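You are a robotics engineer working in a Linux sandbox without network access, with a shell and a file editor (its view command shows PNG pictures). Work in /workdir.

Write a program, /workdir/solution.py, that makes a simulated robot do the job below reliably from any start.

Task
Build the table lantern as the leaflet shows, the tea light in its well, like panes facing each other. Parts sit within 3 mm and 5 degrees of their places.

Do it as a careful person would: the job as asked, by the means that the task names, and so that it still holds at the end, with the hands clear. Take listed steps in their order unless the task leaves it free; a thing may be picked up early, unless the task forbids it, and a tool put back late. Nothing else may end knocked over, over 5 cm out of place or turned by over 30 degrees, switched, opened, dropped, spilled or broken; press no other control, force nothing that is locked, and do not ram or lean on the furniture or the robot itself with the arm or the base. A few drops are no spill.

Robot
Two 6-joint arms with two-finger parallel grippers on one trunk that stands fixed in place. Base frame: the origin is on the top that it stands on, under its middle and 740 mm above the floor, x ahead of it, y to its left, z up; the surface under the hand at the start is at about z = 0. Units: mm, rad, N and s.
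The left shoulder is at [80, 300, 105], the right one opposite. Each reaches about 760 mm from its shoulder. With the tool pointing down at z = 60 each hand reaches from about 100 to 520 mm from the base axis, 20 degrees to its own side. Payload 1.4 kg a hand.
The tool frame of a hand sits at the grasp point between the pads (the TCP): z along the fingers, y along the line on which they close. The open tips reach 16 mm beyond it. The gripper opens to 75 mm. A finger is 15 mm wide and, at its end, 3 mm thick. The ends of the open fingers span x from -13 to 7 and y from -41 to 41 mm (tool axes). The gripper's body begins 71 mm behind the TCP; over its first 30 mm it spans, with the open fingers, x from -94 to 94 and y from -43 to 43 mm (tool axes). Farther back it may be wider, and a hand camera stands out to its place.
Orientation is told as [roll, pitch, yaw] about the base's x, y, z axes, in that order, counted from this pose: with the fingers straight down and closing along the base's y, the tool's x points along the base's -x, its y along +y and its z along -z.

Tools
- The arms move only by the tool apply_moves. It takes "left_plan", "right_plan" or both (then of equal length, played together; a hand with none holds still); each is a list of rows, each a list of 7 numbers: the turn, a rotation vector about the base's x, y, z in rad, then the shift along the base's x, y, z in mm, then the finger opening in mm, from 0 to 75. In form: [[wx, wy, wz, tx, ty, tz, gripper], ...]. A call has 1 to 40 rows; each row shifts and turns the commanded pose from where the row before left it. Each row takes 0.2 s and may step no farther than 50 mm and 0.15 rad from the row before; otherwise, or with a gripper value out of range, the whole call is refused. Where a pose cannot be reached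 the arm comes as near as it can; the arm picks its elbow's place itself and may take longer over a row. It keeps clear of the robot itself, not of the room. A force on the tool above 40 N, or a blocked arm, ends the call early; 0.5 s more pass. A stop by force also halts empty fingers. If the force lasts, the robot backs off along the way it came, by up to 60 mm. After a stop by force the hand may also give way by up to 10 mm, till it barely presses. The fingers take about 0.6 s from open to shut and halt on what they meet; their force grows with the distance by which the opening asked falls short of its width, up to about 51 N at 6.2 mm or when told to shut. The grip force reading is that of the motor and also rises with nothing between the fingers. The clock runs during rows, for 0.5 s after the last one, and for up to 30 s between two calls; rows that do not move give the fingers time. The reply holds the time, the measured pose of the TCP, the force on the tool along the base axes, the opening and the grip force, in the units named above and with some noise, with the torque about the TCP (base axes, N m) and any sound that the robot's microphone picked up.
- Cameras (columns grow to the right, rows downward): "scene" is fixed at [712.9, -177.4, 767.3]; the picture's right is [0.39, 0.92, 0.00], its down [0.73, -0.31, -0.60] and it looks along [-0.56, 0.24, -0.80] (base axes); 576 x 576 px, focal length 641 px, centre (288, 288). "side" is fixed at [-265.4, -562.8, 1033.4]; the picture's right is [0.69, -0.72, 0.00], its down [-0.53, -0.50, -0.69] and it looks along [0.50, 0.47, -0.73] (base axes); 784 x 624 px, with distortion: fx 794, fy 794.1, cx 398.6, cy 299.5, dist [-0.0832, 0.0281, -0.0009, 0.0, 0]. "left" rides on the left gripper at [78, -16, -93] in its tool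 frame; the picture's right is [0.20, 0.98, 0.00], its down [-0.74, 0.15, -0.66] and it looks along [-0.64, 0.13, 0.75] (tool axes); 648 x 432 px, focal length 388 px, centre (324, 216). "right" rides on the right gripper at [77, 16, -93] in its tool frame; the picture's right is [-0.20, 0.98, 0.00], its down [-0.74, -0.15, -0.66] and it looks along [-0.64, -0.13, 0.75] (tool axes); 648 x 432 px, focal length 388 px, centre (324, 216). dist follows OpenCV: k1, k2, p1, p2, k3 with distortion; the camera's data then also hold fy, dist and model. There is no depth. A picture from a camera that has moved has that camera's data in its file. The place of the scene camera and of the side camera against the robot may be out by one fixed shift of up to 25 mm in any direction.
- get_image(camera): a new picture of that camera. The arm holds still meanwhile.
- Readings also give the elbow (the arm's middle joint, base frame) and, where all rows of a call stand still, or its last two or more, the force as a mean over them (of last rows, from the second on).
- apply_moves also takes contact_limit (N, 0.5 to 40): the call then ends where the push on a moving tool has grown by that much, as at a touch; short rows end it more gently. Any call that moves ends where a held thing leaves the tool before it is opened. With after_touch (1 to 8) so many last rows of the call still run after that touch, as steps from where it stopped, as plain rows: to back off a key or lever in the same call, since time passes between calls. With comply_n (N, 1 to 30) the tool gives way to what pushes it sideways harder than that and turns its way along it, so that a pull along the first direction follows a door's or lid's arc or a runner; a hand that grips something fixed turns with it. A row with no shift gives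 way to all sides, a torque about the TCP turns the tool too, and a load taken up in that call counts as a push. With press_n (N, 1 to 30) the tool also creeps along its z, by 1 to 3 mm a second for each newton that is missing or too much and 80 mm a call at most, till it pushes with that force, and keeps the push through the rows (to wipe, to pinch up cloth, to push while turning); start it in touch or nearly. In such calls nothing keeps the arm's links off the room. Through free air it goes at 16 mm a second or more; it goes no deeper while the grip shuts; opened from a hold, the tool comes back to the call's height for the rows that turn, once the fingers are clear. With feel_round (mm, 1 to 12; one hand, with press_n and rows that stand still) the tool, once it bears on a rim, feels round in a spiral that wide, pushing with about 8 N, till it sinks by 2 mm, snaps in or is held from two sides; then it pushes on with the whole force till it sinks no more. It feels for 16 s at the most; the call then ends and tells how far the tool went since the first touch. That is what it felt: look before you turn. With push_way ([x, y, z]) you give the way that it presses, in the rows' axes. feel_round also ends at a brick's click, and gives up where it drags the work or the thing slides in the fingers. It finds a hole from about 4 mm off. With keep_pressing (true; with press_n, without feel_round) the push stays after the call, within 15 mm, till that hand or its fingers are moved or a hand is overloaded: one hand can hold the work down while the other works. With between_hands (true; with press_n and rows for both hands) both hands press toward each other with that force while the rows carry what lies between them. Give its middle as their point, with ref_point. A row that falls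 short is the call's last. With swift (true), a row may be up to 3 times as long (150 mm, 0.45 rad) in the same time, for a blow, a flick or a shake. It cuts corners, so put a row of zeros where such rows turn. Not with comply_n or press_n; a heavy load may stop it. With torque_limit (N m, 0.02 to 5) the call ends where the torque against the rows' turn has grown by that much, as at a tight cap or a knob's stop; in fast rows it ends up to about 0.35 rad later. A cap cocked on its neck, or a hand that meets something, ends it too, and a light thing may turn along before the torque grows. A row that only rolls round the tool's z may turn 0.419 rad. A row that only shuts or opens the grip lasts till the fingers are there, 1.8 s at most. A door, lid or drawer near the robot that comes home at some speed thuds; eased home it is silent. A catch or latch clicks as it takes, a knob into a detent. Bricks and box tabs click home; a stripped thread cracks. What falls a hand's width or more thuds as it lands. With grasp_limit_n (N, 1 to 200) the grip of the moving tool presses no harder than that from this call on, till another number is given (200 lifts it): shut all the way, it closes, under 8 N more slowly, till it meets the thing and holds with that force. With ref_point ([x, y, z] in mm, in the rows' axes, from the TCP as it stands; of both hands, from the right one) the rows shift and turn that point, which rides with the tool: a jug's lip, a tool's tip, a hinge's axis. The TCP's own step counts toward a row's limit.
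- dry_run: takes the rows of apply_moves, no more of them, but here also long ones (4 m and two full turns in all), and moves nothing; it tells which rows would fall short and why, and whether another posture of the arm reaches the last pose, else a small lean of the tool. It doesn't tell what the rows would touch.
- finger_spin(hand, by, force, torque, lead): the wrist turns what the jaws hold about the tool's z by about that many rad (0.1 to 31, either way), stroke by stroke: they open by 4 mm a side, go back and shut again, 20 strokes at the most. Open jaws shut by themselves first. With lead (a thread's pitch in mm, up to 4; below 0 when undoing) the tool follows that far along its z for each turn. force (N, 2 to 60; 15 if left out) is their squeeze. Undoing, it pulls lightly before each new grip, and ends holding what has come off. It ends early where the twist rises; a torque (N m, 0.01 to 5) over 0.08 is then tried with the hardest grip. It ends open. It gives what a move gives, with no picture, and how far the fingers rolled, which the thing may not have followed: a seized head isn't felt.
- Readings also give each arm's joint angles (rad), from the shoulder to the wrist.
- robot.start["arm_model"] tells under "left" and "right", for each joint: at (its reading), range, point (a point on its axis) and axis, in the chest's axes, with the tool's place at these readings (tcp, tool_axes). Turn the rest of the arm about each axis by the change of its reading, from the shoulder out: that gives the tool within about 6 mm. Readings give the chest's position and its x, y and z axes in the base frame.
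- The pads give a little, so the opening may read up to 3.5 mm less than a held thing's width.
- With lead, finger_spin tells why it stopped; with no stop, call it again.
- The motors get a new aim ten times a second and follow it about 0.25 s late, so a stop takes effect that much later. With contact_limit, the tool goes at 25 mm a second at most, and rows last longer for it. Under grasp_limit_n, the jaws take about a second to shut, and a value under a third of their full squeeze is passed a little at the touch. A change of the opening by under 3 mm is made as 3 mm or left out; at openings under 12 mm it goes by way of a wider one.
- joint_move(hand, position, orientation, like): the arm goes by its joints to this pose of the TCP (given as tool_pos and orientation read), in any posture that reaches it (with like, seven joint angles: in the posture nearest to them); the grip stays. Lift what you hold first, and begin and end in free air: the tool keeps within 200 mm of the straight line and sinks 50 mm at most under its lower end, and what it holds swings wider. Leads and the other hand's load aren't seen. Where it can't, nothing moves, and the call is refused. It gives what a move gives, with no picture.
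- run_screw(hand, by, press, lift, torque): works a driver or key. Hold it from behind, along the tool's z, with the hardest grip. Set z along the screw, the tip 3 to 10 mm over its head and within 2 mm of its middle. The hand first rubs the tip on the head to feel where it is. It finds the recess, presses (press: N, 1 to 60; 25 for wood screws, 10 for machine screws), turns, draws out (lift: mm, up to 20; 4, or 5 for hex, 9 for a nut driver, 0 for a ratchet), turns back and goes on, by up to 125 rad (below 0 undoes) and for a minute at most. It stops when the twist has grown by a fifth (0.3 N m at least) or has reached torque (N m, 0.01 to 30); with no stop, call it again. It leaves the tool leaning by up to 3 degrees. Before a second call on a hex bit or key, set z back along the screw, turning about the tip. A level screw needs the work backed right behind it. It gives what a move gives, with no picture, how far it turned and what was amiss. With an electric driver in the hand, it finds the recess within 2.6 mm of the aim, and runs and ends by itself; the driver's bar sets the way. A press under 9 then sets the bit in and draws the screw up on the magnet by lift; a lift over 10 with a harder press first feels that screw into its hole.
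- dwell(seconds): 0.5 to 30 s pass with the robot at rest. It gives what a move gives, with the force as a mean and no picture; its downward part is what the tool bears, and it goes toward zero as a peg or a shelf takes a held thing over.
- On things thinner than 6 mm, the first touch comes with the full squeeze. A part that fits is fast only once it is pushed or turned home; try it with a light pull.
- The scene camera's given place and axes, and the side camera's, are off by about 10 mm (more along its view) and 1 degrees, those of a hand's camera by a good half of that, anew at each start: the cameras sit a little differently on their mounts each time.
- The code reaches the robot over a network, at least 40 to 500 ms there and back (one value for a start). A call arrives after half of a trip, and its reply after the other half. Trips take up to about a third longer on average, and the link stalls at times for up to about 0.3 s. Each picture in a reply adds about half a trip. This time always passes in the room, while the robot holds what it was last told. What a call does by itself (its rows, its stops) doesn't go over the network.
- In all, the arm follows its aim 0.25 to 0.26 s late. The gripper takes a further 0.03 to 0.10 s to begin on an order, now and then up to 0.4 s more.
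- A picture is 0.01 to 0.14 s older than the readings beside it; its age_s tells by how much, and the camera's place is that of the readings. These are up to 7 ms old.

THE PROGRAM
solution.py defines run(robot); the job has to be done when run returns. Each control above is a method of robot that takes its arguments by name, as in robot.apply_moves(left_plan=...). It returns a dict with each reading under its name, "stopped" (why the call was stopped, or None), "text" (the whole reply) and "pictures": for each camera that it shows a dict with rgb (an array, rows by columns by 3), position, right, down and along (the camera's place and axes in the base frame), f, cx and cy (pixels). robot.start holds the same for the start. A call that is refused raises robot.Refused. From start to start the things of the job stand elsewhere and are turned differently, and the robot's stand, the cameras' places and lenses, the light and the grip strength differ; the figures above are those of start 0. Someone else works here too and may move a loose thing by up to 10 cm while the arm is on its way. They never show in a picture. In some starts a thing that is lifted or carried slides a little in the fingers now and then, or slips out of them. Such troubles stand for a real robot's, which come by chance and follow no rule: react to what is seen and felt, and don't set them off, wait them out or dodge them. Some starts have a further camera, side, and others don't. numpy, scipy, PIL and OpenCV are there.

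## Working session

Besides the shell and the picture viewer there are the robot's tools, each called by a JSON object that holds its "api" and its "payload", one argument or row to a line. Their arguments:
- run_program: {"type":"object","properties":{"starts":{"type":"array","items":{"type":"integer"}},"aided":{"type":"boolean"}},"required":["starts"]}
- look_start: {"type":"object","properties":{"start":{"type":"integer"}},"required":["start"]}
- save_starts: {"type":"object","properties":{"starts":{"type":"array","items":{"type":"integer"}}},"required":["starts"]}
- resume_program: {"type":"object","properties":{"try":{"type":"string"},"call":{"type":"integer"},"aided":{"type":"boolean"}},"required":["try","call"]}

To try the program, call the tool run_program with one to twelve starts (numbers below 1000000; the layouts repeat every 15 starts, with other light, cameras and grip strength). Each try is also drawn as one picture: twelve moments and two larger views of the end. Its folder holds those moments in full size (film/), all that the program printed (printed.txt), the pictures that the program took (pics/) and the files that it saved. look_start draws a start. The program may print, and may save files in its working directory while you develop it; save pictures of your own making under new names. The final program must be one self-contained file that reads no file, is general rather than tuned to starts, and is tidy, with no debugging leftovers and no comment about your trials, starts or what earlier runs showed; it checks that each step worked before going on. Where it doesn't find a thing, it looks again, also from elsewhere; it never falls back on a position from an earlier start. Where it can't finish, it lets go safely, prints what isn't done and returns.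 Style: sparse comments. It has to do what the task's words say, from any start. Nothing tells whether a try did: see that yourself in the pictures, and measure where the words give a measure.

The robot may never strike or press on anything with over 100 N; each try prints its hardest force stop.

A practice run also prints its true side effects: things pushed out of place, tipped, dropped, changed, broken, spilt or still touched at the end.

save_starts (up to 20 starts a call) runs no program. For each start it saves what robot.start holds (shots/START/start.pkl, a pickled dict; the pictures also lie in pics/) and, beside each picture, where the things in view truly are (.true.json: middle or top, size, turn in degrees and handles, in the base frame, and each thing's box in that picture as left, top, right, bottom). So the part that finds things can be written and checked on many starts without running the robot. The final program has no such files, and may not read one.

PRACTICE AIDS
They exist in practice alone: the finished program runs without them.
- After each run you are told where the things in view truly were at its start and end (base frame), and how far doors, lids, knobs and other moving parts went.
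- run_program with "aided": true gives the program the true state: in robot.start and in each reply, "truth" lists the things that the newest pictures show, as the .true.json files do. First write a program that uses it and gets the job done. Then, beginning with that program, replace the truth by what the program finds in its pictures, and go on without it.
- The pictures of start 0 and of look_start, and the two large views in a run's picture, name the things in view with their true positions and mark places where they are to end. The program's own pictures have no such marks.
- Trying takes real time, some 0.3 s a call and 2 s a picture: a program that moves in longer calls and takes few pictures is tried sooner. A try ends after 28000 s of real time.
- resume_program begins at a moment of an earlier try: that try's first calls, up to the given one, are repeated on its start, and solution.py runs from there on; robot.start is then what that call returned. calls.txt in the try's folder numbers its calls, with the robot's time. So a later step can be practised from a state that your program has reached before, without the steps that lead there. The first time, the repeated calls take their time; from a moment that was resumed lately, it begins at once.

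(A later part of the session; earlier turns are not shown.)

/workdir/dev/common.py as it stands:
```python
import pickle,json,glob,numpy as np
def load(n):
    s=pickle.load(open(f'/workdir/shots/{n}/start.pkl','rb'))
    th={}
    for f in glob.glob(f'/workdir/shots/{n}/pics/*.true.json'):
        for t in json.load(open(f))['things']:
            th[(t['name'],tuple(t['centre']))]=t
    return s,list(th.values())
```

{"api": "run_program", "payload": {
  "starts": [103,104,105,106,107,108,109,110,111,112,113,114]
}}

```text
start 103: the program ran to its end; ended at 740 s after 510 calls; force stops 0; side effects: none; picture: runs/046_start103/film.png
truly, at the start (base frame, mm): lantern base middle [327.0, 38.0, 10.0], turned -85.0 degrees; grooved post middle [360.0, 227.0, 77.0], turned -87.0 degrees; grooved post middle [363.0, 163.0, 77.0], turned -87.0 degrees; grooved post middle [427.0, 166.0, 77.0], turned -87.0 degrees; grooved post middle [424.0, 230.0, 77.0], turned -87.0 degrees; star pane middle [393.0, -106.0, 64.0], turned -9.0 degrees; heart pane middle [386.0, -150.0, 64.0], turned -9.0 degrees; star pane middle [379.0, -195.0, 64.0], turned -9.0 degrees; heart pane middle [372.0, -239.0, 64.0], turned -9.0 degrees; battery tea light middle [168.0, 39.0, 19.0], turned -94.0 degrees; top frame middle [232.0, 208.0, 8.0], turned -94.0 degrees; lantern roof middle [173.0, -148.0, 28.0], turned -116.0 degrees; post holder middle [393.0, 197.0, 11.0], turned -87.0 degrees; pane holder middle [382.0, -173.0, 12.0], turned -99.0 degrees; leaflet middle [587.0, 51.0, 133.0], turned -89.0 degrees
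truly, at the end (base frame, mm): lantern base middle [327.0, 39.0, 10.0], turned -85.0 degrees; grooved post middle [384.0, -8.0, 75.0], turned -175.0 degrees; grooved post middle [280.0, -18.0, 75.0], turned -175.0 degrees; grooved post middle [271.0, 86.0, 75.0], turned -175.0 degrees; grooved post middle [375.0, 95.0, 75.0], turned -174.0 degrees; heart pane middle [331.0, -14.0, 74.0], turned 5.0 degrees; star pane middle [379.0, 43.0, 74.0], turned -85.0 degrees; heart pane middle [322.0, 90.0, 74.0], turned 5.0 degrees; battery tea light middle [328.0, 39.0, 34.0], turned -36.0 degrees; top frame middle [328.0, 38.0, 138.0], turned 5.0 degrees; lantern roof middle [328.0, 39.0, 166.0], turned -84.0 degrees; post holder middle [393.0, 197.0, 11.0], turned -87.0 degrees; pane holder middle [382.0, -173.0, 12.0], turned -99.0 degrees
The lantern is built.

start 104: the program ran to its end; ended at 821 s after 531 calls; force stops 0; side effects: none; picture: runs/046_start104/film.png
truly, at the start (base frame, mm): lantern base middle [366.0, -28.0, 10.0], turned -93.0 degrees; grooved post middle [404.0, 205.0, 77.0], turned -74.0 degrees; grooved post middle [422.0, 144.0, 77.0], turned -74.0 degrees; grooved post middle [484.0, 161.0, 77.0], turned -74.0 degrees; grooved post middle [466.0, 223.0, 77.0], turned -74.0 degrees; star pane middle [442.0, -199.0, 64.0], turned 2.0 degrees; heart pane middle [444.0, -245.0, 64.0], turned 2.0 degrees; star pane middle [445.0, -292.0, 64.0], turned 2.0 degrees; heart pane middle [446.0, -335.0, 64.0], turned 2.0 degrees; battery tea light middle [192.0, -77.0, 19.0], turned -72.0 degrees; top frame middle [232.0, 155.0, 8.0], turned -116.0 degrees; lantern roof middle [209.0, -215.0, 28.0], turned -109.0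 degrees; pane holder middle [444.0, -267.0, 12.0], turned -88.0 degrees; post holder middle [444.0, 183.0, 11.0], turned -74.0 degrees; leaflet middle [654.0, -43.0, 133.0], turned -90.0 degrees
truly, at the end (base frame, mm): lantern base middle [364.0, -29.0, 10.0], turned -94.0 degrees; grooved post middle [412.0, -85.0, 75.0], turned -94.0 degrees; grooved post middle [420.0, 19.0, 75.0], turned -95.0 degrees; grooved post middle [316.0, 27.0, 75.0], turned -94.0 degrees; grooved post middle [308.0, -77.0, 75.0], turned 176.0 degrees; star pane middle [360.0, -81.0, 74.0], turned -4.0 degrees; heart pane middle [416.0, -33.0, 74.0], turned 86.0 degrees; star pane middle [367.0, 23.0, 74.0], turned -4.0 degrees; heart pane middle [313.0, -25.0, 74.0], turned 85.0 degrees; battery tea light middle [364.0, -30.0, 34.0], turned 39.0 degrees; top frame middle [364.0, -29.0, 138.0], turned -94.0 degrees; lantern roof middle [363.0, -29.0, 166.0], turned 176.0 degrees; pane holder middle [444.0, -267.0, 12.0], turned -88.0 degrees; post holder middle [444.0, 183.0, 11.0], turned -74.0 degrees
The lantern is built.

start 105: the program ran to its end; ended at 852 s after 570 calls; force stops 0; side effects: none; picture: runs/046_start105/film.png
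truly, at the start (base frame, mm): lantern base middle [350.0, -18.0, 10.0], turned -121.0 degrees; grooved post middle [365.0, 222.0, 77.0], turned -77.0 degrees; grooved post middle [379.0, 159.0, 77.0], turned -77.0 degrees; grooved post middle [441.0, 173.0, 77.0], turned -77.0 degrees; grooved post middle [427.0, 236.0, 77.0], turned -77.0 degrees; star pane middle [404.0, -169.0, 64.0], turned -11.0 degrees; heart pane middle [395.0, -213.0, 64.0], turned -11.0 degrees; star pane middle [386.0, -257.0, 64.0], turned -11.0 degrees; heart pane middle [378.0, -302.0, 64.0], turned -11.0 degrees; battery tea light middle [211.0, -5.0, 19.0], turned -97.0 degrees; top frame middle [232.0, 208.0, 8.0], turned -104.0 degrees; lantern roof middle [202.0, -226.0, 28.0], turned -89.0 degrees; post holder middle [403.0, 198.0, 11.0], turned -77.0 degrees; pane holder middle [391.0, -235.0, 12.0], turned -101.0 degrees; leaflet middle [591.0, 22.0, 133.0], turned -89.0 degrees
truly, at the end (base frame, mm): lantern base middle [350.0, -18.0, 10.0], turned -121.0 degrees; grooved post middle [368.0, -89.0, 75.0], turned -122.0 degrees; grooved post middle [422.0, 0.0, 75.0], turned -121.0 degrees; grooved post middle [332.0, 54.0, 75.0], turned -121.0 degrees; grooved post middle [278.0, -35.0, 75.0], turned -121.0 degrees; star pane middle [306.0, 10.0, 74.0], turned 58.0 degrees; heart pane middle [323.0, -61.0, 74.0], turned -31.0 degrees; star pane middle [395.0, -44.0, 74.0], turned 59.0 degrees; heart pane middle [378.0, 26.0, 74.0], turned 149.0 degrees; battery tea light middle [351.0, -17.0, 34.0], turned -5.0 degrees; top frame middle [350.0, -17.0, 138.0], turned -121.0 degrees; lantern roof middle [350.0, -18.0, 166.0], turned -31.0 degrees; pane holder middle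 [391.0, -235.0, 12.0], turned -101.0 degrees; post holder middle [403.0, 198.0, 11.0], turned -77.0 degrees
Setback: the top frame needs a better hold.
The lantern is built.

start 106: the program ran to its end; ended at 712 s after 551 calls; force stops 0; side effects: none; picture: runs/046_start106/film.png
truly, at the start (base frame, mm): lantern base middle [319.0, 12.0, 10.0], turned -120.0 degrees; grooved post middle [368.0, 243.0, 77.0], turned -96.0 degrees; grooved post middle [362.0, 180.0, 77.0], turned -96.0 degrees; grooved post middle [425.0, 173.0, 77.0], turned -96.0 degrees; grooved post middle [432.0, 237.0, 77.0], turned -96.0 degrees; star pane middle [407.0, -182.0, 64.0], turned 0.0 degrees; heart pane middle [407.0, -227.0, 64.0], turned 0.0 degrees; star pane middle [407.0, -273.0, 64.0], turned 0.0 degrees; heart pane middle [408.0, -317.0, 64.0], turned 0.0 degrees; battery tea light middle [177.0, -3.0, 19.0], turned -111.0 degrees; top frame middle [105.0, 122.0, 8.0], turned -95.0 degrees; lantern roof middle [128.0, -120.0, 28.0], turned -83.0 degrees; pane holder middle [407.0, -250.0, 12.0], turned -90.0 degrees; post holder middle [397.0, 208.0, 11.0], turned -96.0 degrees; leaflet middle [605.0, 2.0, 133.0], turned -92.0 degrees
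truly, at the end (base frame, mm): lantern base middle [319.0, 12.0, 10.0], turned -120.0 degrees; grooved post middle [337.0, -59.0, 75.0], turned -121.0 degrees; grooved post middle [390.0, 31.0, 75.0], turned -120.0 degrees; grooved post middle [300.0, 83.0, 75.0], turned -120.0 degrees; grooved post middle [247.0, -7.0, 75.0], turned -121.0 degrees; heart pane middle [274.0, 38.0, 74.0], turned 60.0 degrees; star pane middle [345.0, 57.0, 74.0], turned 150.0 degrees; heart pane middle [364.0, -14.0, 74.0], turned 60.0 degrees; battery tea light middle [319.0, 12.0, 34.0], turned -107.0 degrees; top frame middle [319.0, 12.0, 138.0], turned -120.0 degrees; lantern roof middle [318.0, 12.0, 166.0], turned -30.0 degrees; pane holder middle [407.0, -252.0, 12.0], turned -89.0 degrees; post holder middle [397.0, 208.0, 11.0], turned -96.0 degrees
The lantern is built.

start 107: the program ran to its end; ended at 951 s after 625 calls; force stops 0; side effects: none; picture: runs/046_start107/film.png
truly, at the start (base frame, mm): lantern base middle [332.0, 10.0, 10.0], turned -68.0 degrees; grooved post middle [364.0, 260.0, 77.0], turned -88.0 degrees; grooved post middle [366.0, 196.0, 77.0], turned -88.0 degrees; grooved post middle [430.0, 198.0, 77.0], turned -88.0 degrees; grooved post middle [428.0, 262.0, 77.0], turned -88.0 degrees; star pane middle [413.0, -167.0, 64.0], turned -9.0 degrees; heart pane middle [406.0, -211.0, 64.0], turned -9.0 degrees; star pane middle [398.0, -256.0, 64.0], turned -9.0 degrees; heart pane middle [391.0, -300.0, 64.0], turned -9.0 degrees; battery tea light middle [199.0, -18.0, 19.0], turned -90.0 degrees; top frame middle [106.0, 122.0, 8.0], turned -96.0 degrees; lantern roof middle [188.0, -180.0, 28.0], turned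 -60.0 degrees; post holder middle [397.0, 229.0, 11.0], turned -88.0 degrees; pane holder middle [402.0, -234.0, 12.0], turned -99.0 degrees; leaflet middle [607.0, -17.0, 133.0], turned -93.0 degrees
truly, at the end (base frame, mm): lantern base middle [332.0, 10.0, 10.0], turned -68.0 degrees; grooved post middle [399.0, -19.0, 75.0], turned -158.0 degrees; grooved post middle [303.0, -58.0, 75.0], turned -158.0 degrees; grooved post middle [264.0, 39.0, 75.0], turned -158.0 degrees; grooved post middle [361.0, 77.0, 75.0], turned -158.0 degrees; star pane middle [351.0, -39.0, 74.0], turned 22.0 degrees; heart pane middle [283.0, -10.0, 74.0], turned 112.0 degrees; star pane middle [312.0, 58.0, 74.0], turned 22.0 degrees; heart pane middle [380.0, 29.0, 74.0], turned 112.0 degrees; battery tea light middle [333.0, 9.0, 34.0], turned -23.0 degrees; top frame middle [332.0, 9.0, 138.0], turned -158.0 degrees; lantern roof middle [331.0, 9.0, 166.0], turned -68.0 degrees; pane holder middle [402.0, -234.0, 12.0], turned -99.0 degrees; post holder middle [397.0, 229.0, 11.0], turned -88.0 degrees
Setback: the post is out of its place.
Setback: can't find the post.
The lantern is built.

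start 108: the program ran to its end; ended at 707 s after 504 calls; force stops 0; side effects: none; picture: runs/046_start108/film.png
truly, at the start (base frame, mm): lantern base middle [329.0, 26.0, 10.0], turned -87.0 degrees; grooved post middle [356.0, 239.0, 77.0], turned -82.0 degrees; grooved post middle [365.0, 175.0, 77.0], turned -82.0 degrees; grooved post middle [428.0, 184.0, 77.0], turned -82.0 degrees; grooved post middle [419.0, 248.0, 77.0], turned -82.0 degrees; star pane middle [391.0, -113.0, 64.0], turned -1.0 degrees; heart pane middle [390.0, -158.0, 64.0], turned -1.0 degrees; star pane middle [389.0, -203.0, 64.0], turned -1.0 degrees; heart pane middle [388.0, -248.0, 64.0], turned -1.0 degrees; battery tea light middle [161.0, 7.0, 19.0], turned -81.0 degrees; top frame middle [158.0, 144.0, 8.0], turned -99.0 degrees; lantern roof middle [103.0, -115.0, 28.0], turned -98.0 degrees; pane holder middle [390.0, -180.0, 12.0], turned -91.0 degrees; post holder middle [392.0, 212.0, 11.0], turned -82.0 degrees; leaflet middle [610.0, 102.0, 133.0], turned -92.0 degrees
truly, at the end (base frame, mm): lantern base middle [329.0, 26.0, 10.0], turned -87.0 degrees; grooved post middle [384.0, -23.0, 75.0], turned -177.0 degrees; grooved post middle [280.0, -29.0, 75.0], turned -177.0 degrees; grooved post middle [274.0, 75.0, 75.0], turned -177.0 degrees; grooved post middle [378.0, 81.0, 75.0], turned -177.0 degrees; star pane middle [332.0, -25.0, 74.0], turned 3.0 degrees; heart pane middle [277.0, 24.0, 74.0], turned 93.0 degrees; star pane middle [326.0, 79.0, 74.0], turned 3.0 degrees; heart pane middle [380.0, 29.0, 74.0], turned 93.0 degrees; battery tea light middle [330.0, 26.0, 34.0], turned -170.0 degrees; top frame middle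 [329.0, 26.0, 138.0], turned -177.0 degrees; lantern roof middle [328.0, 26.0, 166.0], turned 3.0 degrees; post holder middle [392.0, 212.0, 11.0], turned -82.0 degrees; pane holder middle [389.0, -180.0, 12.0], turned -91.0 degrees; leaflet middle [610.0, 102.0, 133.0], turned -92.0 degrees
The lantern is built.

start 109: the program ran to its end; ended at 800 s after 540 calls; force stops 0; side effects: none; picture: runs/046_start109/film.png
truly, at the start (base frame, mm): lantern base middle [380.0, -17.0, 10.0], turned -88.0 degrees; grooved post middle [415.0, 210.0, 77.0], turned -84.0 degrees; grooved post middle [421.0, 146.0, 77.0], turned -84.0 degrees; grooved post middle [485.0, 152.0, 77.0], turned -84.0 degrees; grooved post middle [478.0, 216.0, 77.0], turned -84.0 degrees; star pane middle [456.0, -130.0, 64.0], turned -2.0 degrees; heart pane middle [455.0, -175.0, 64.0], turned -2.0 degrees; star pane middle [453.0, -220.0, 64.0], turned -2.0 degrees; heart pane middle [452.0, -265.0, 64.0], turned -2.0 degrees; battery tea light middle [267.0, -127.0, 19.0], turned -99.0 degrees; top frame middle [273.0, 209.0, 8.0], turned -91.0 degrees; lantern roof middle [145.0, -134.0, 28.0], turned -125.0 degrees; pane holder middle [454.0, -198.0, 12.0], turned -92.0 degrees; post holder middle [450.0, 181.0, 11.0], turned -84.0 degrees; leaflet middle [640.0, 115.0, 133.0], turned -91.0 degrees
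truly, at the end (base frame, mm): lantern base middle [380.0, -17.0, 10.0], turned -88.0 degrees; grooved post middle [434.0, -68.0, 75.0], turned -179.0 degrees; grooved post middle [330.0, -71.0, 75.0], turned -179.0 degrees; grooved post middle [327.0, 33.0, 75.0], turned -178.0 degrees; grooved post middle [431.0, 36.0, 75.0], turned -88.0 degrees; star pane middle [328.0, -19.0, 74.0], turned 92.0 degrees; heart pane middle [381.0, -70.0, 74.0], turned 2.0 degrees; star pane middle [432.0, -16.0, 74.0], turned 92.0 degrees; heart pane middle [379.0, 35.0, 74.0], turned 2.0 degrees; battery tea light middle [381.0, -17.0, 34.0], turned -71.0 degrees; top frame middle [380.0, -17.0, 138.0], turned -88.0 degrees; lantern roof middle [379.0, -18.0, 166.0], turned -178.0 degrees; pane holder middle [454.0, -198.0, 12.0], turned -92.0 degrees; post holder middle [450.0, 181.0, 11.0], turned -84.0 degrees; leaflet middle [640.0, 115.0, 133.0], turned -91.0 degrees
The lantern is built.

start 110: the program ran to its end; ended at 680 s after 501 calls; force stops 0; side effects: none; picture: runs/046_start110/film.png
truly, at the start (base frame, mm): lantern base middle [306.0, -4.0, 10.0], turned -73.0 degrees; grooved post middle [334.0, 226.0, 77.0], turned -84.0 degrees; grooved post middle [341.0, 162.0, 77.0], turned -84.0 degrees; grooved post middle [405.0, 169.0, 77.0], turned -84.0 degrees; grooved post middle [398.0, 233.0, 77.0], turned -84.0 degrees; star pane middle [385.0, -159.0, 64.0], turned 0.0 degrees; heart pane middle [385.0, -204.0, 64.0], turned -1.0 degrees; star pane middle [384.0, -245.0, 64.0], turned 0.0 degrees; heart pane middle [384.0, -294.0, 64.0], turned 0.0 degrees; battery tea light middle [241.0, -133.0, 19.0], turned -125.0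 degrees; top frame middle [187.0, 173.0, 8.0], turned -91.0 degrees; lantern roof middle [125.0, -138.0, 28.0], turned -97.0 degrees; pane holder middle [384.0, -226.0, 12.0], turned -90.0 degrees; post holder middle [370.0, 197.0, 11.0], turned -84.0 degrees; leaflet middle [582.0, -13.0, 133.0], turned -87.0 degrees
truly, at the end (base frame, mm): lantern base middle [306.0, -4.0, 10.0], turned -73.0 degrees; grooved post middle [371.0, -39.0, 75.0], turned -163.0 degrees; grooved post middle [272.0, -69.0, 75.0], turned -163.0 degrees; grooved post middle [241.0, 30.0, 75.0], turned -163.0 degrees; grooved post middle [340.0, 61.0, 75.0], turned -162.0 degrees; star pane middle [257.0, -20.0, 74.0], turned 107.0 degrees; heart pane middle [322.0, -54.0, 74.0], turned 17.0 degrees; star pane middle [356.0, 11.0, 74.0], turned 107.0 degrees; heart pane middle [291.0, 45.0, 74.0], turned 17.0 degrees; battery tea light middle [306.0, -4.0, 34.0], turned 9.0 degrees; top frame middle [306.0, -4.0, 138.0], turned -163.0 degrees; lantern roof middle [306.0, -5.0, 166.0], turned -73.0 degrees; pane holder middle [384.0, -226.0, 12.0], turned -90.0 degrees; post holder middle [369.0, 198.0, 11.0], turned -84.0 degrees
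The lantern is built.

start 111: the program ran to its end; ended at 698 s after 542 calls; force stops 0; side effects: none; picture: runs/046_start111/film.png
truly, at the start (base frame, mm): lantern base middle [314.0, -5.0, 10.0], turned -99.0 degrees; grooved post middle [384.0, 247.0, 77.0], turned -80.0 degrees; grooved post middle [395.0, 184.0, 77.0], turned -80.0 degrees; grooved post middle [458.0, 196.0, 77.0], turned -80.0 degrees; grooved post middle [447.0, 259.0, 77.0], turned -80.0 degrees; star pane middle [408.0, -145.0, 64.0], turned 0.0 degrees; heart pane middle [408.0, -192.0, 64.0], turned 1.0 degrees; star pane middle [409.0, -238.0, 64.0], turned 1.0 degrees; heart pane middle [409.0, -282.0, 64.0], turned 0.0 degrees; battery tea light middle [157.0, 48.0, 19.0], turned -89.0 degrees; top frame middle [244.0, 182.0, 8.0], turned -110.0 degrees; lantern roof middle [198.0, -206.0, 28.0], turned -70.0 degrees; pane holder middle [408.0, -213.0, 12.0], turned -89.0 degrees; post holder middle [421.0, 221.0, 11.0], turned -80.0 degrees; leaflet middle [590.0, -95.0, 133.0], turned -92.0 degrees
truly, at the end (base frame, mm): lantern base middle [314.0, -5.0, 10.0], turned -99.0 degrees; grooved post middle [357.0, -64.0, 75.0], turned -99.0 degrees; grooved post middle [374.0, 38.0, 75.0], turned -99.0 degrees; grooved post middle [272.0, 55.0, 75.0], turned 170.0 degrees; grooved post middle [255.0, -47.0, 75.0], turned 171.0 degrees; star pane middle [263.0, 4.0, 74.0], turned 81.0 degrees; heart pane middle [306.0, -55.0, 74.0], turned -9.0 degrees; star pane middle [365.0, -13.0, 74.0], turned 80.0 degrees; heart pane middle [323.0, 46.0, 74.0], turned -9.0 degrees; battery tea light middle [315.0, -5.0, 34.0], turned -60.0 degrees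; top frame middle [314.0, -5.0, 138.0], turned -9.0 degrees; lantern roof middle [314.0, -5.0, 166.0], turned -10.0 degrees; post holder middle [421.0, 221.0, 11.0], turned -80.0 degrees; pane holder middle [408.0, -213.0, 12.0], turned -89.0 degrees; leaflet middle [590.0, -95.0, 133.0], turned -92.0 degrees
The lantern is built.

start 112: the program ran to its end; ended at 729 s after 570 calls; force stops 0; side effects: none; picture: runs/046_start112/film.png
truly, at the start (base frame, mm): lantern base middle [351.0, 23.0, 10.0], turned -70.0 degrees; grooved post middle [349.0, 261.0, 77.0], turned -86.0 degrees; grooved post middle [353.0, 197.0, 77.0], turned -86.0 degrees; grooved post middle [417.0, 202.0, 77.0], turned -86.0 degrees; grooved post middle [412.0, 266.0, 77.0], turned -86.0 degrees; star pane middle [384.0, -142.0, 64.0], turned 5.0 degrees; heart pane middle [388.0, -187.0, 64.0], turned 5.0 degrees; star pane middle [392.0, -232.0, 64.0], turned 5.0 degrees; heart pane middle [396.0, -281.0, 64.0], turned 5.0 degrees; battery tea light middle [210.0, -96.0, 19.0], turned -86.0 degrees; top frame middle [212.0, 224.0, 8.0], turned -103.0 degrees; lantern roof middle [210.0, -202.0, 28.0], turned -83.0 degrees; pane holder middle [390.0, -210.0, 12.0], turned -85.0 degrees; post holder middle [383.0, 231.0, 11.0], turned -86.0 degrees; leaflet middle [600.0, 74.0, 133.0], turned -93.0 degrees
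truly, at the end (base frame, mm): lantern base middle [351.0, 23.0, 10.0], turned -70.0 degrees; grooved post middle [418.0, -9.0, 75.0], turned -160.0 degrees; grooved post middle [320.0, -44.0, 75.0], turned -160.0 degrees; grooved post middle [284.0, 54.0, 75.0], turned -160.0 degrees; grooved post middle [383.0, 89.0, 75.0], turned -163.0 degrees; star pane middle [368.0, -27.0, 74.0], turned 20.0 degrees; heart pane middle [302.0, 5.0, 74.0], turned 110.0 degrees; star pane middle [333.0, 72.0, 74.0], turned 20.0 degrees; heart pane middle [400.0, 40.0, 74.0], turned 110.0 degrees; battery tea light middle [351.0, 23.0, 34.0], turned -10.0 degrees; top frame middle [351.0, 22.0, 138.0], turned -70.0 degrees; lantern roof middle [351.0, 23.0, 166.0], turned -70.0 degrees; post holder middle [382.0, 231.0, 11.0], turned -86.0 degrees; pane holder middle [390.0, -210.0, 12.0], turned -85.0 degrees
Setback: the left arm stopped: stopped in row 7 (left hand): the held thing left the tool; the commanded pose is now the measured one.
The lantern is built.

start 113: the program ran to its end; ended at 723 s after 528 calls; force stops 0; side effects: none; picture: runs/046_start113/film.png
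truly, at the start (base frame, mm): lantern base middle [356.0, -6.0, 10.0], turned -102.0 degrees; grooved post middle [350.0, 223.0, 77.0], turned -98.0 degrees; grooved post middle [341.0, 159.0, 77.0], turned -98.0 degrees; grooved post middle [404.0, 150.0, 77.0], turned -98.0 degrees; grooved post middle [413.0, 214.0, 77.0], turned -98.0 degrees; star pane middle [369.0, -149.0, 64.0], turned -2.0 degrees; heart pane middle [367.0, -194.0, 64.0], turned -2.0 degrees; star pane middle [365.0, -239.0, 64.0], turned -2.0 degrees; heart pane middle [363.0, -285.0, 64.0], turned -2.0 degrees; battery tea light middle [176.0, -10.0, 19.0], turned -68.0 degrees; top frame middle [141.0, 132.0, 8.0], turned -113.0 degrees; lantern roof middle [157.0, -147.0, 28.0], turned -92.0 degrees; pane holder middle [366.0, -216.0, 12.0], turned -92.0 degrees; post holder middle [377.0, 186.0, 11.0], turned -98.0 degrees; leaflet middle [582.0, 29.0, 133.0], turned -83.0 degrees
truly, at the end (base frame, mm): lantern base middle [355.0, -10.0, 10.0], turned -102.0 degrees; grooved post middle [395.0, -72.0, 75.0], turned -101.0 degrees; grooved post middle [416.0, 30.0, 75.0], turned -102.0 degrees; grooved post middle [315.0, 52.0, 75.0], turned -102.0 degrees; grooved post middle [293.0, -50.0, 75.0], turned 168.0 degrees; star pane middle [343.0, -61.0, 74.0], turned -12.0 degrees; heart pane middle [304.0, 1.0, 74.0], turned 78.0 degrees; star pane middle [365.0, 41.0, 74.0], turned -12.0 degrees; heart pane middle [406.0, -21.0, 74.0], turned 78.0 degrees; battery tea light middle [355.0, -10.0, 34.0], turned -71.0 degrees; top frame middle [354.0, -10.0, 138.0], turned 168.0 degrees; lantern roof middle [355.0, -9.0, 166.0], turned -12.0 degrees; pane holder middle [366.0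, -216.0, 12.0], turned -92.0 degrees; post holder middle [377.0, 187.0, 11.0], turned -98.0 degrees
The lantern is built.

start 114: the program ran to its end; ended at 747 s after 537 calls; force stops 0; side effects: none; picture: runs/046_start114/film.png
truly, at the start (base frame, mm): lantern base middle [345.0, 1.0, 10.0], turned -84.0 degrees; grooved post middle [413.0, 200.0, 77.0], turned -59.0 degrees; grooved post middle [446.0, 145.0, 77.0], turned -59.0 degrees; grooved post middle [501.0, 178.0, 77.0], turned -59.0 degrees; grooved post middle [468.0, 233.0, 77.0], turned -59.0 degrees; star pane middle [445.0, -142.0, 64.0], turned 7.0 degrees; heart pane middle [450.0, -187.0, 64.0], turned 7.0 degrees; star pane middle [456.0, -232.0, 64.0], turned 7.0 degrees; heart pane middle [462.0, -280.0, 64.0], turned 7.0 degrees; battery tea light middle [296.0, -112.0, 19.0], turned -75.0 degrees; top frame middle [287.0, 163.0, 8.0], turned -90.0 degrees; lantern roof middle [148.0, -137.0, 28.0], turned -124.0 degrees; pane holder middle [453.0, -209.0, 12.0], turned -83.0 degrees; post holder middle [457.0, 189.0, 11.0], turned -59.0 degrees; leaflet middle [660.0, -17.0, 133.0], turned -91.0 degrees
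truly, at the end (base frame, mm): lantern base middle [345.0, 1.0, 10.0], turned -84.0 degrees; grooved post middle [402.0, -46.0, 75.0], turned -174.0 degrees; grooved post middle [392.0, 57.0, 75.0], turned -174.0 degrees; grooved post middle [288.0, 47.0, 75.0], turned -84.0 degrees; grooved post middle [298.0, -56.0, 75.0], turned -84.0 degrees; star pane middle [293.0, -5.0, 74.0], turned 95.0 degrees; heart pane middle [351.0, -51.0, 74.0], turned 5.0 degrees; star pane middle [397.0, 5.0, 74.0], turned 96.0 degrees; heart pane middle [341.0, 52.0, 74.0], turned 6.0 degrees; battery tea light middle [345.0, 0.0, 34.0], turned -54.0 degrees; top frame middle [345.0, 1.0, 138.0], turned -84.0 degrees; lantern roof middle [346.0, 1.0, 166.0], turned -84.0 degrees; pane holder middle [453.0, -209.0, 12.0], turned -83.0 degrees; post holder middle [456.0, 188.0, 11.0], turned -59.0 degrees
The lantern is built.
```

```bash
cd /workdir; for d in runs/046_*; do mv $d/pics /tmp/pics/$(basename $d); done; ls /tmp/pics/046_start107 | wc -l; ls /tmp/pics/046_start107 | head -8; head -5 runs/046_start107/calls.txt | cut -c1-200; cat dev/mont.py
```

```text
472
000_left.json
000_left.png
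000_right.json
000_right.png
000_scene.json
000_scene.png
000_side.json
000_side.png
1 1.9 s apply_moves
2 4.8 s apply_moves
3 6.7 s apply_moves
4 9.5 s apply_moves
5 9.7 s get_image
import sys,cv2,numpy as np,os
def mont(fs,out='/workdir/dev/v.png',cols=2,sc=1.0):
    ims=[cv2.imread(f) if isinstance(f,str) else f for f in fs]
    h,w=ims[0].shape[:2]; h=int(h*sc); w=int(w*sc)
    ims=[cv2.resize(i,(w,h),interpolation=cv2.INTER_CUBIC if sc>1 else cv2.INTER_AREA) for i in ims]
    for i,f in zip(ims,fs):
        if isinstance(f,str): cv2.putText(i,os.path.basename(f)[:-4],(4,14),0,.5,(0,255,255),1)
    while len(ims)%cols: ims.append(ims[0]*0)
    cv2.imwrite(out,np.vstack([np.hstack(ims[i:i+cols]) for i in range(0,len(ims),cols)]))
if __name__=='__main__':
    mont(sys.argv[3:],cols=int(sys.argv[1]),sc=float(sys.argv[2]))
```

View /workdir/runs/046_start107/film.png

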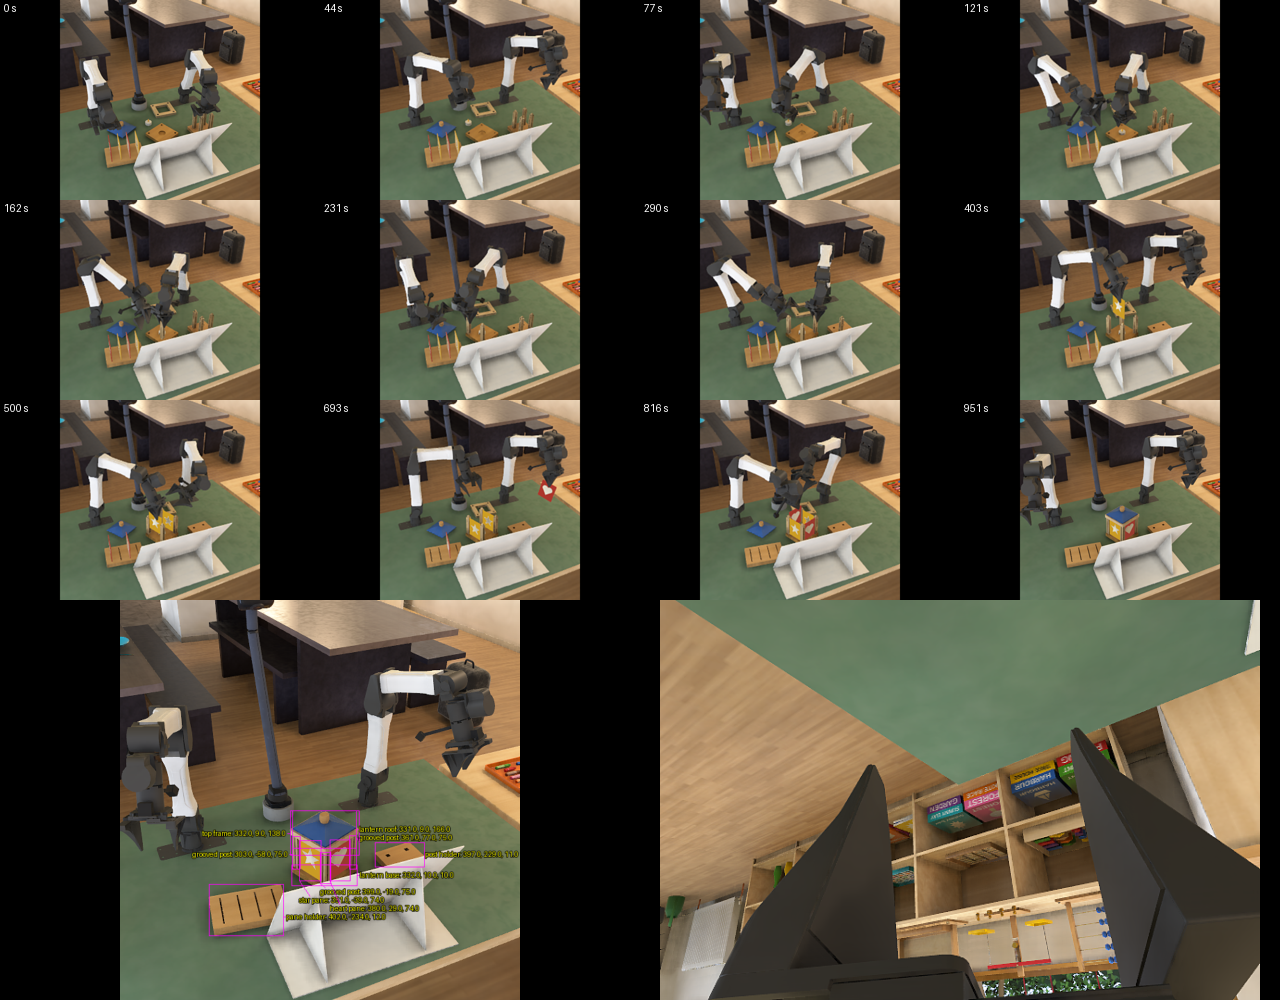

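```bash
cd /workdir; grep get_image runs/046_start107/calls.txt | awk '{print NR": "$1"@"$2}' | awk -F@ '$2>480 && $2<800' | tr '\n' ' '; ls /tmp/pics/046_start107/*.png | xargs -n1 basename | sed -n 150,215p | tr '\n' ' '
```

```text
130: 336@480.2 131: 338@482.3 132: 339@482.9 133: 342@485.1 134: 343@485.6 135: 362@508.6 136: 363@509.1 137: 367@514.0 138: 368@514.5 139: 370@520.7 140: 372@523.3 141: 374@525.6 142: 381@535.0 143: 383@541.0 144: 386@549.9 145: 388@552.8 146: 390@555.2 147: 398@566.1 148: 401@577.0 149: 403@579.7 150: 406@587.2 151: 407@587.9 152: 409@590.1 153: 410@591.3 154: 414@602.0 155: 416@606.7 156: 418@612.0 157: 420@615.2 158: 422@619.4 159: 424@625.3 160: 426@629.6 161: 428@635.6 162: 430@645.0 163: 433@656.2 164: 435@661.0 165: 437@665.5 166: 439@670.4 167: 441@675.4 168: 443@679.1 169: 445@684.4 170: 447@692.9 171: 450@697.8 172: 453@706.7 173: 455@709.5 174: 457@715.5 175: 458@716.2 176: 460@718.1 177: 461@718.6 178: 464@721.1 179: 465@721.6 180: 480@740.7 181: 481@741.2 182: 485@746.1 183: 486@746.6 184: 489@752.6 185: 491@755.4 186: 493@757.7 187: 499@766.1 188: 501@768.1 189: 503@773.5 190: 506@786.1 191: 508@789.0 192: 511@797.6 193: 512@798.1 431_left.png 440_left.png 443_left.png 445_left.png 449_right.png 450_left.png 452_right.png 453_left.png 457_right.png 459_right.png 461_right.png 463_right.png 466_right.png 468_right.png 470_right.png 472_right.png 474_right.png 478_right.png 480_right.png 482_right.png 484_right.png 486_right.png 488_right.png 490_right.png 493_right.png 496_right.png 499_left.png 501_left.png 503_right.png 504_left.png 506_right.png 507_left.png 510_right.png 511_left.png 527_right.png 528_left.png 532_left.png 533_right.png 536_right.png 538_right.png 540_right.png 546_right.png 548_right.png 551_left.png 554_right.png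 556_right.png 559_left.png 560_right.png 562_left.png 563_right.png 582_left.png 583_right.png 587_right.png 588_left.png 592_right.png 594_right.png 596_right.png 601_right.png 603_right.png 605_right.png 608_left.png 609_right.png 611_left.png 612_right.png 615_left.png 616_right.png 
```

```bash
cd /workdir/dev; P=/tmp/pics/046_start107; python3 mont.py 3 0.75 $P/445_left.png $P/449_right.png $P/450_left.png $P/452_right.png $P/457_right.png $P/459_right.png $P/496_right.png $P/499_left.png $P/501_left.png
```

```text
(no output)
```

View /workdir/dev/v.png

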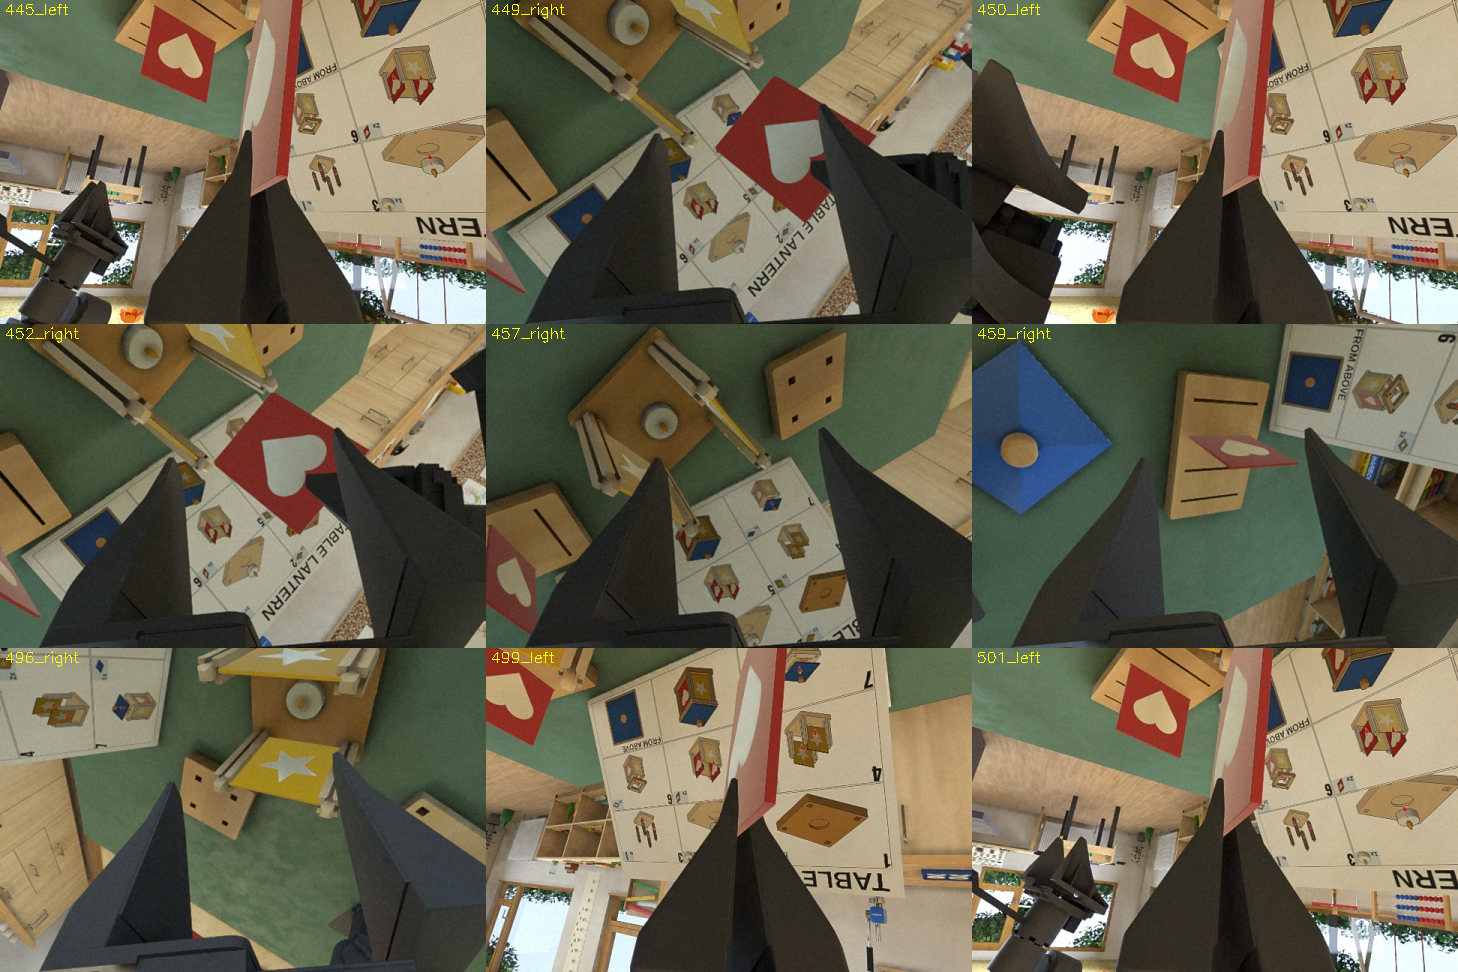

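```bash
cd /workdir; grep -v -E "(apply_moves|get_image|dwell)$" runs/046_start112/calls.txt | head -5 | cut -c1-250; cat runs/046_start112/printed.txt; cat dev/off.py | head -40; cat dev/res.sh dev/lg.sh
```

```text
Setback: the left arm stopped: stopped in row 7 (left hand): the held thing left the tool; the commanded pose is now the measured one.
The lantern is built.
exec(open('/workdir/dev/lib.py').read())
import os,sys,json,glob
os.makedirs('/tmp/off',exist_ok=True);sys.path.insert(0,'/workdir/dev');os.chdir('/tmp/off')
exec(open('/workdir/dev/debug.py').read())
from mont import mont
from common import load
def log(*a): print(*a)
os.makedirs('ov',exist_ok=True)
def rundir(n):
    r,_,s=str(n).partition('.');d=glob.glob('/workdir/runs/%03d_start%s'%(int(r),s or '*'))[0];t='/tmp/dumps/'+os.path.basename(d)
    if not os.path.exists(t):
        for z in('states','dump'):
            if os.path.exists(d+'/%s.zip'%z): zipfile.ZipFile(d+'/%s.zip'%z).extractall(t)
        os.system('cp %s/start.pkl %s/calls.txt %s'%(d,d,t))
    return t
def stash(name,data):
    if name[:2]=='ov': open(name,'wb').write(data)
def picdata(run,call):
    d=rundir(run);calls=[l for l in open(d+'/calls.txt')]
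    return pickle.load(open(d+'/st/p%03d.pkl'%call,'rb'))
class Fake:
    Refused=Exception
    def __init__(s,start): s.start=start
    def get_image(s,camera): return {'pictures':s.pics}
def world(run,call):
    d=rundir(run);r=Fake(pickle.load(open(d+'/start.pkl','rb')));w=Builder(r);restore(w,pickle.load(open(d+'/st/%03d.pkl'%call,'rb')))
    f=d+'/st/p%03d.pkl'%call
    if os.path.exists(f):
        r.pics=pickle.load(open(f,'rb'))
        for k,p in r.pics.items(): p['rgb']=cv2.imdecode(p['rgb'],1); w.eye=w.arms[HANDS.index(k)]
    return w
def zoom(w,v,part,centre,half,lines=(),size=420):
    T=inv(v.arm.camera.pose())@part.pose();pic=v.picture;C=apply(T,centre);c=pic.project(C);k=size/2/(half*pic.f/C[2])
    M=np.array([[k,0,size/2-k*c[0]],[0,k,size/2-k*c[1]]])
    im=cv2.warpAffine(np.clip(255*(pic.rgb[...,::-1]/255)**.8,0,255).astype('uint8'),M,(size,size),flags=cv2.INTER_CUBIC)
    for L,col in zip(lines,[(0,255,0),(255,0,0),(0,0,255),(255,255,0),(255,0,255)]):
        for u in pic.project(apply(T,L))*k+M[:,2]: cv2.circle(im,tuple((u*16).astype(int).tolist()),14,col,-1,cv2.LINE_AA,4)
    return im
#!/bin/bash
# res.sh run.start call : call+1 must be a look
cd /workdir/dev; printf "def run(robot):\n    w = resumed(robot, '$1', $2); w.survey = lambda: 0; play(w)\n" > p7.py; ./build.sh debug.py p7.py
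#!/bin/bash
# lg.sh run[.start] [from-call] [to-call] [grep -v pattern]
r=${1%.*}; s='*'; [[ $1 == *.* ]] && s=start${1#*.}
f=$(ls -d /workdir/runs/$(printf %03d $r)_$s | head -1)/log.txt
awk -v a=${2:-0} -v b=${3:-99999} '{ if (match($0,/^\[[0-9]+/)) c=substr($0,2,RLENGTH-1)+0; if (c>=a && c<=b) print }' $f | grep -v '^\[.*s\]     ' | grep -v '^    ' | grep -v "head pan" | grep -Ev "${4:-zzzz}" | sed 's/  */ /g; s/\[ /[/g; s/\. / /g; s/\.\]/]/g' | cut -c1-${W:-200} | head -${N:-70}
```

View /workdir/runs/046_start112/film.png

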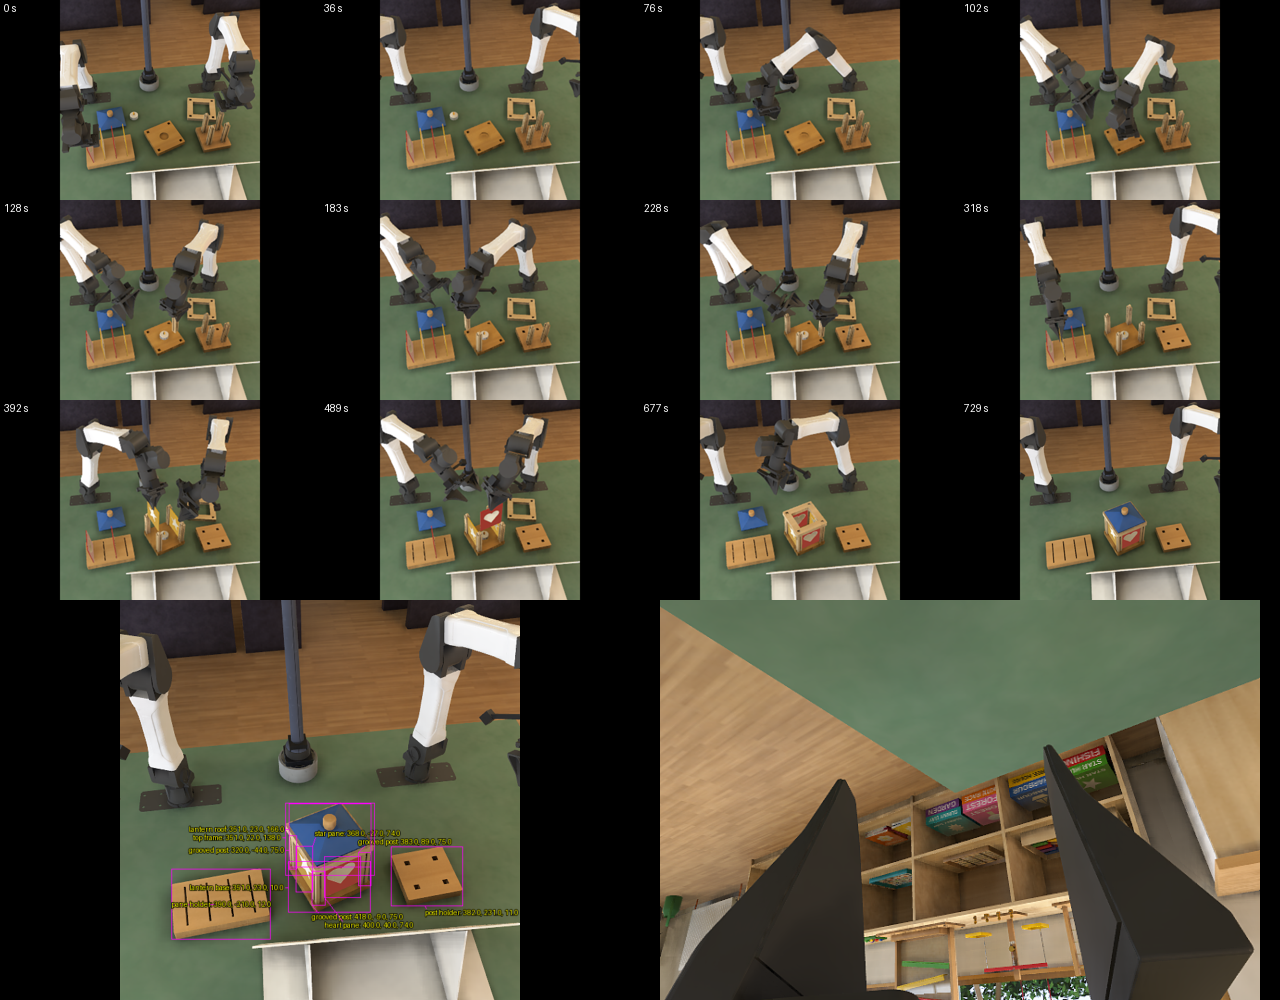

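```bash
cd /workdir/dev; P=/tmp/pics/046_start112; ls $P/*.png | xargs -n1 basename | sed 's/_left.png/L/; s/_right.png/R/' | tr '\n' ' '; python3 mont.py 12 0.2 $(ls $P/*left.png | tail -n +7)
```

```text
000L 000R 000_scene.png 000_side.png 006L 010L 012L 015L 017L 018R 024R 027R 031R 033R 039L 041L 043L 054L 056L 059L 062R 063L 065R 066L 070R 071L 079R 080L 084L 085R 089L 092L 094L 100L 103R 104L 106R 107L 110R 111L 113R 114L 122R 123L 127L 128R 131L 133L 135L 141L 145L 147L 150R 151L 153R 154L 157R 158L 168R 169L 173L 174R 177L 179L 181L 187L 189R 190L 192R 193L 195R 196L 199R 200L 203R 204L 211R 212L 217L 218R 220L 222L 224L 234L 238L 240L 242R 243L 245R 246L 255R 256L 260L 261R 264R 267R 269R 278R 282R 284R 287L 288R 290L 292R 295L 296R 312L 313R 317R 318L 320R 322R 324R 330R 332L 333R 335L 336R 338L 339R 341L 342R 345L 346R 367L 368R 373R 374L 376R 378R 380R 389R 393R 396L 398L 400L 409L 411L 413L 416R 417L 419R 420L 423R 424L 446R 447L 451L 452R 456R 458R 460R 468R 471R 473R 477L 478R 480L 481R 497L 498R 503R 504L 507L 509L 511L 518L 522L 524L 527R 528L 530R 531L 534R 535L 543R 544L 548L 549R 554L 556L 558L 575L 578L 580L 582L 587L 589L 591L 593R 594L 596R 597L 600R 601L 611R 612L 616L 617R 
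```

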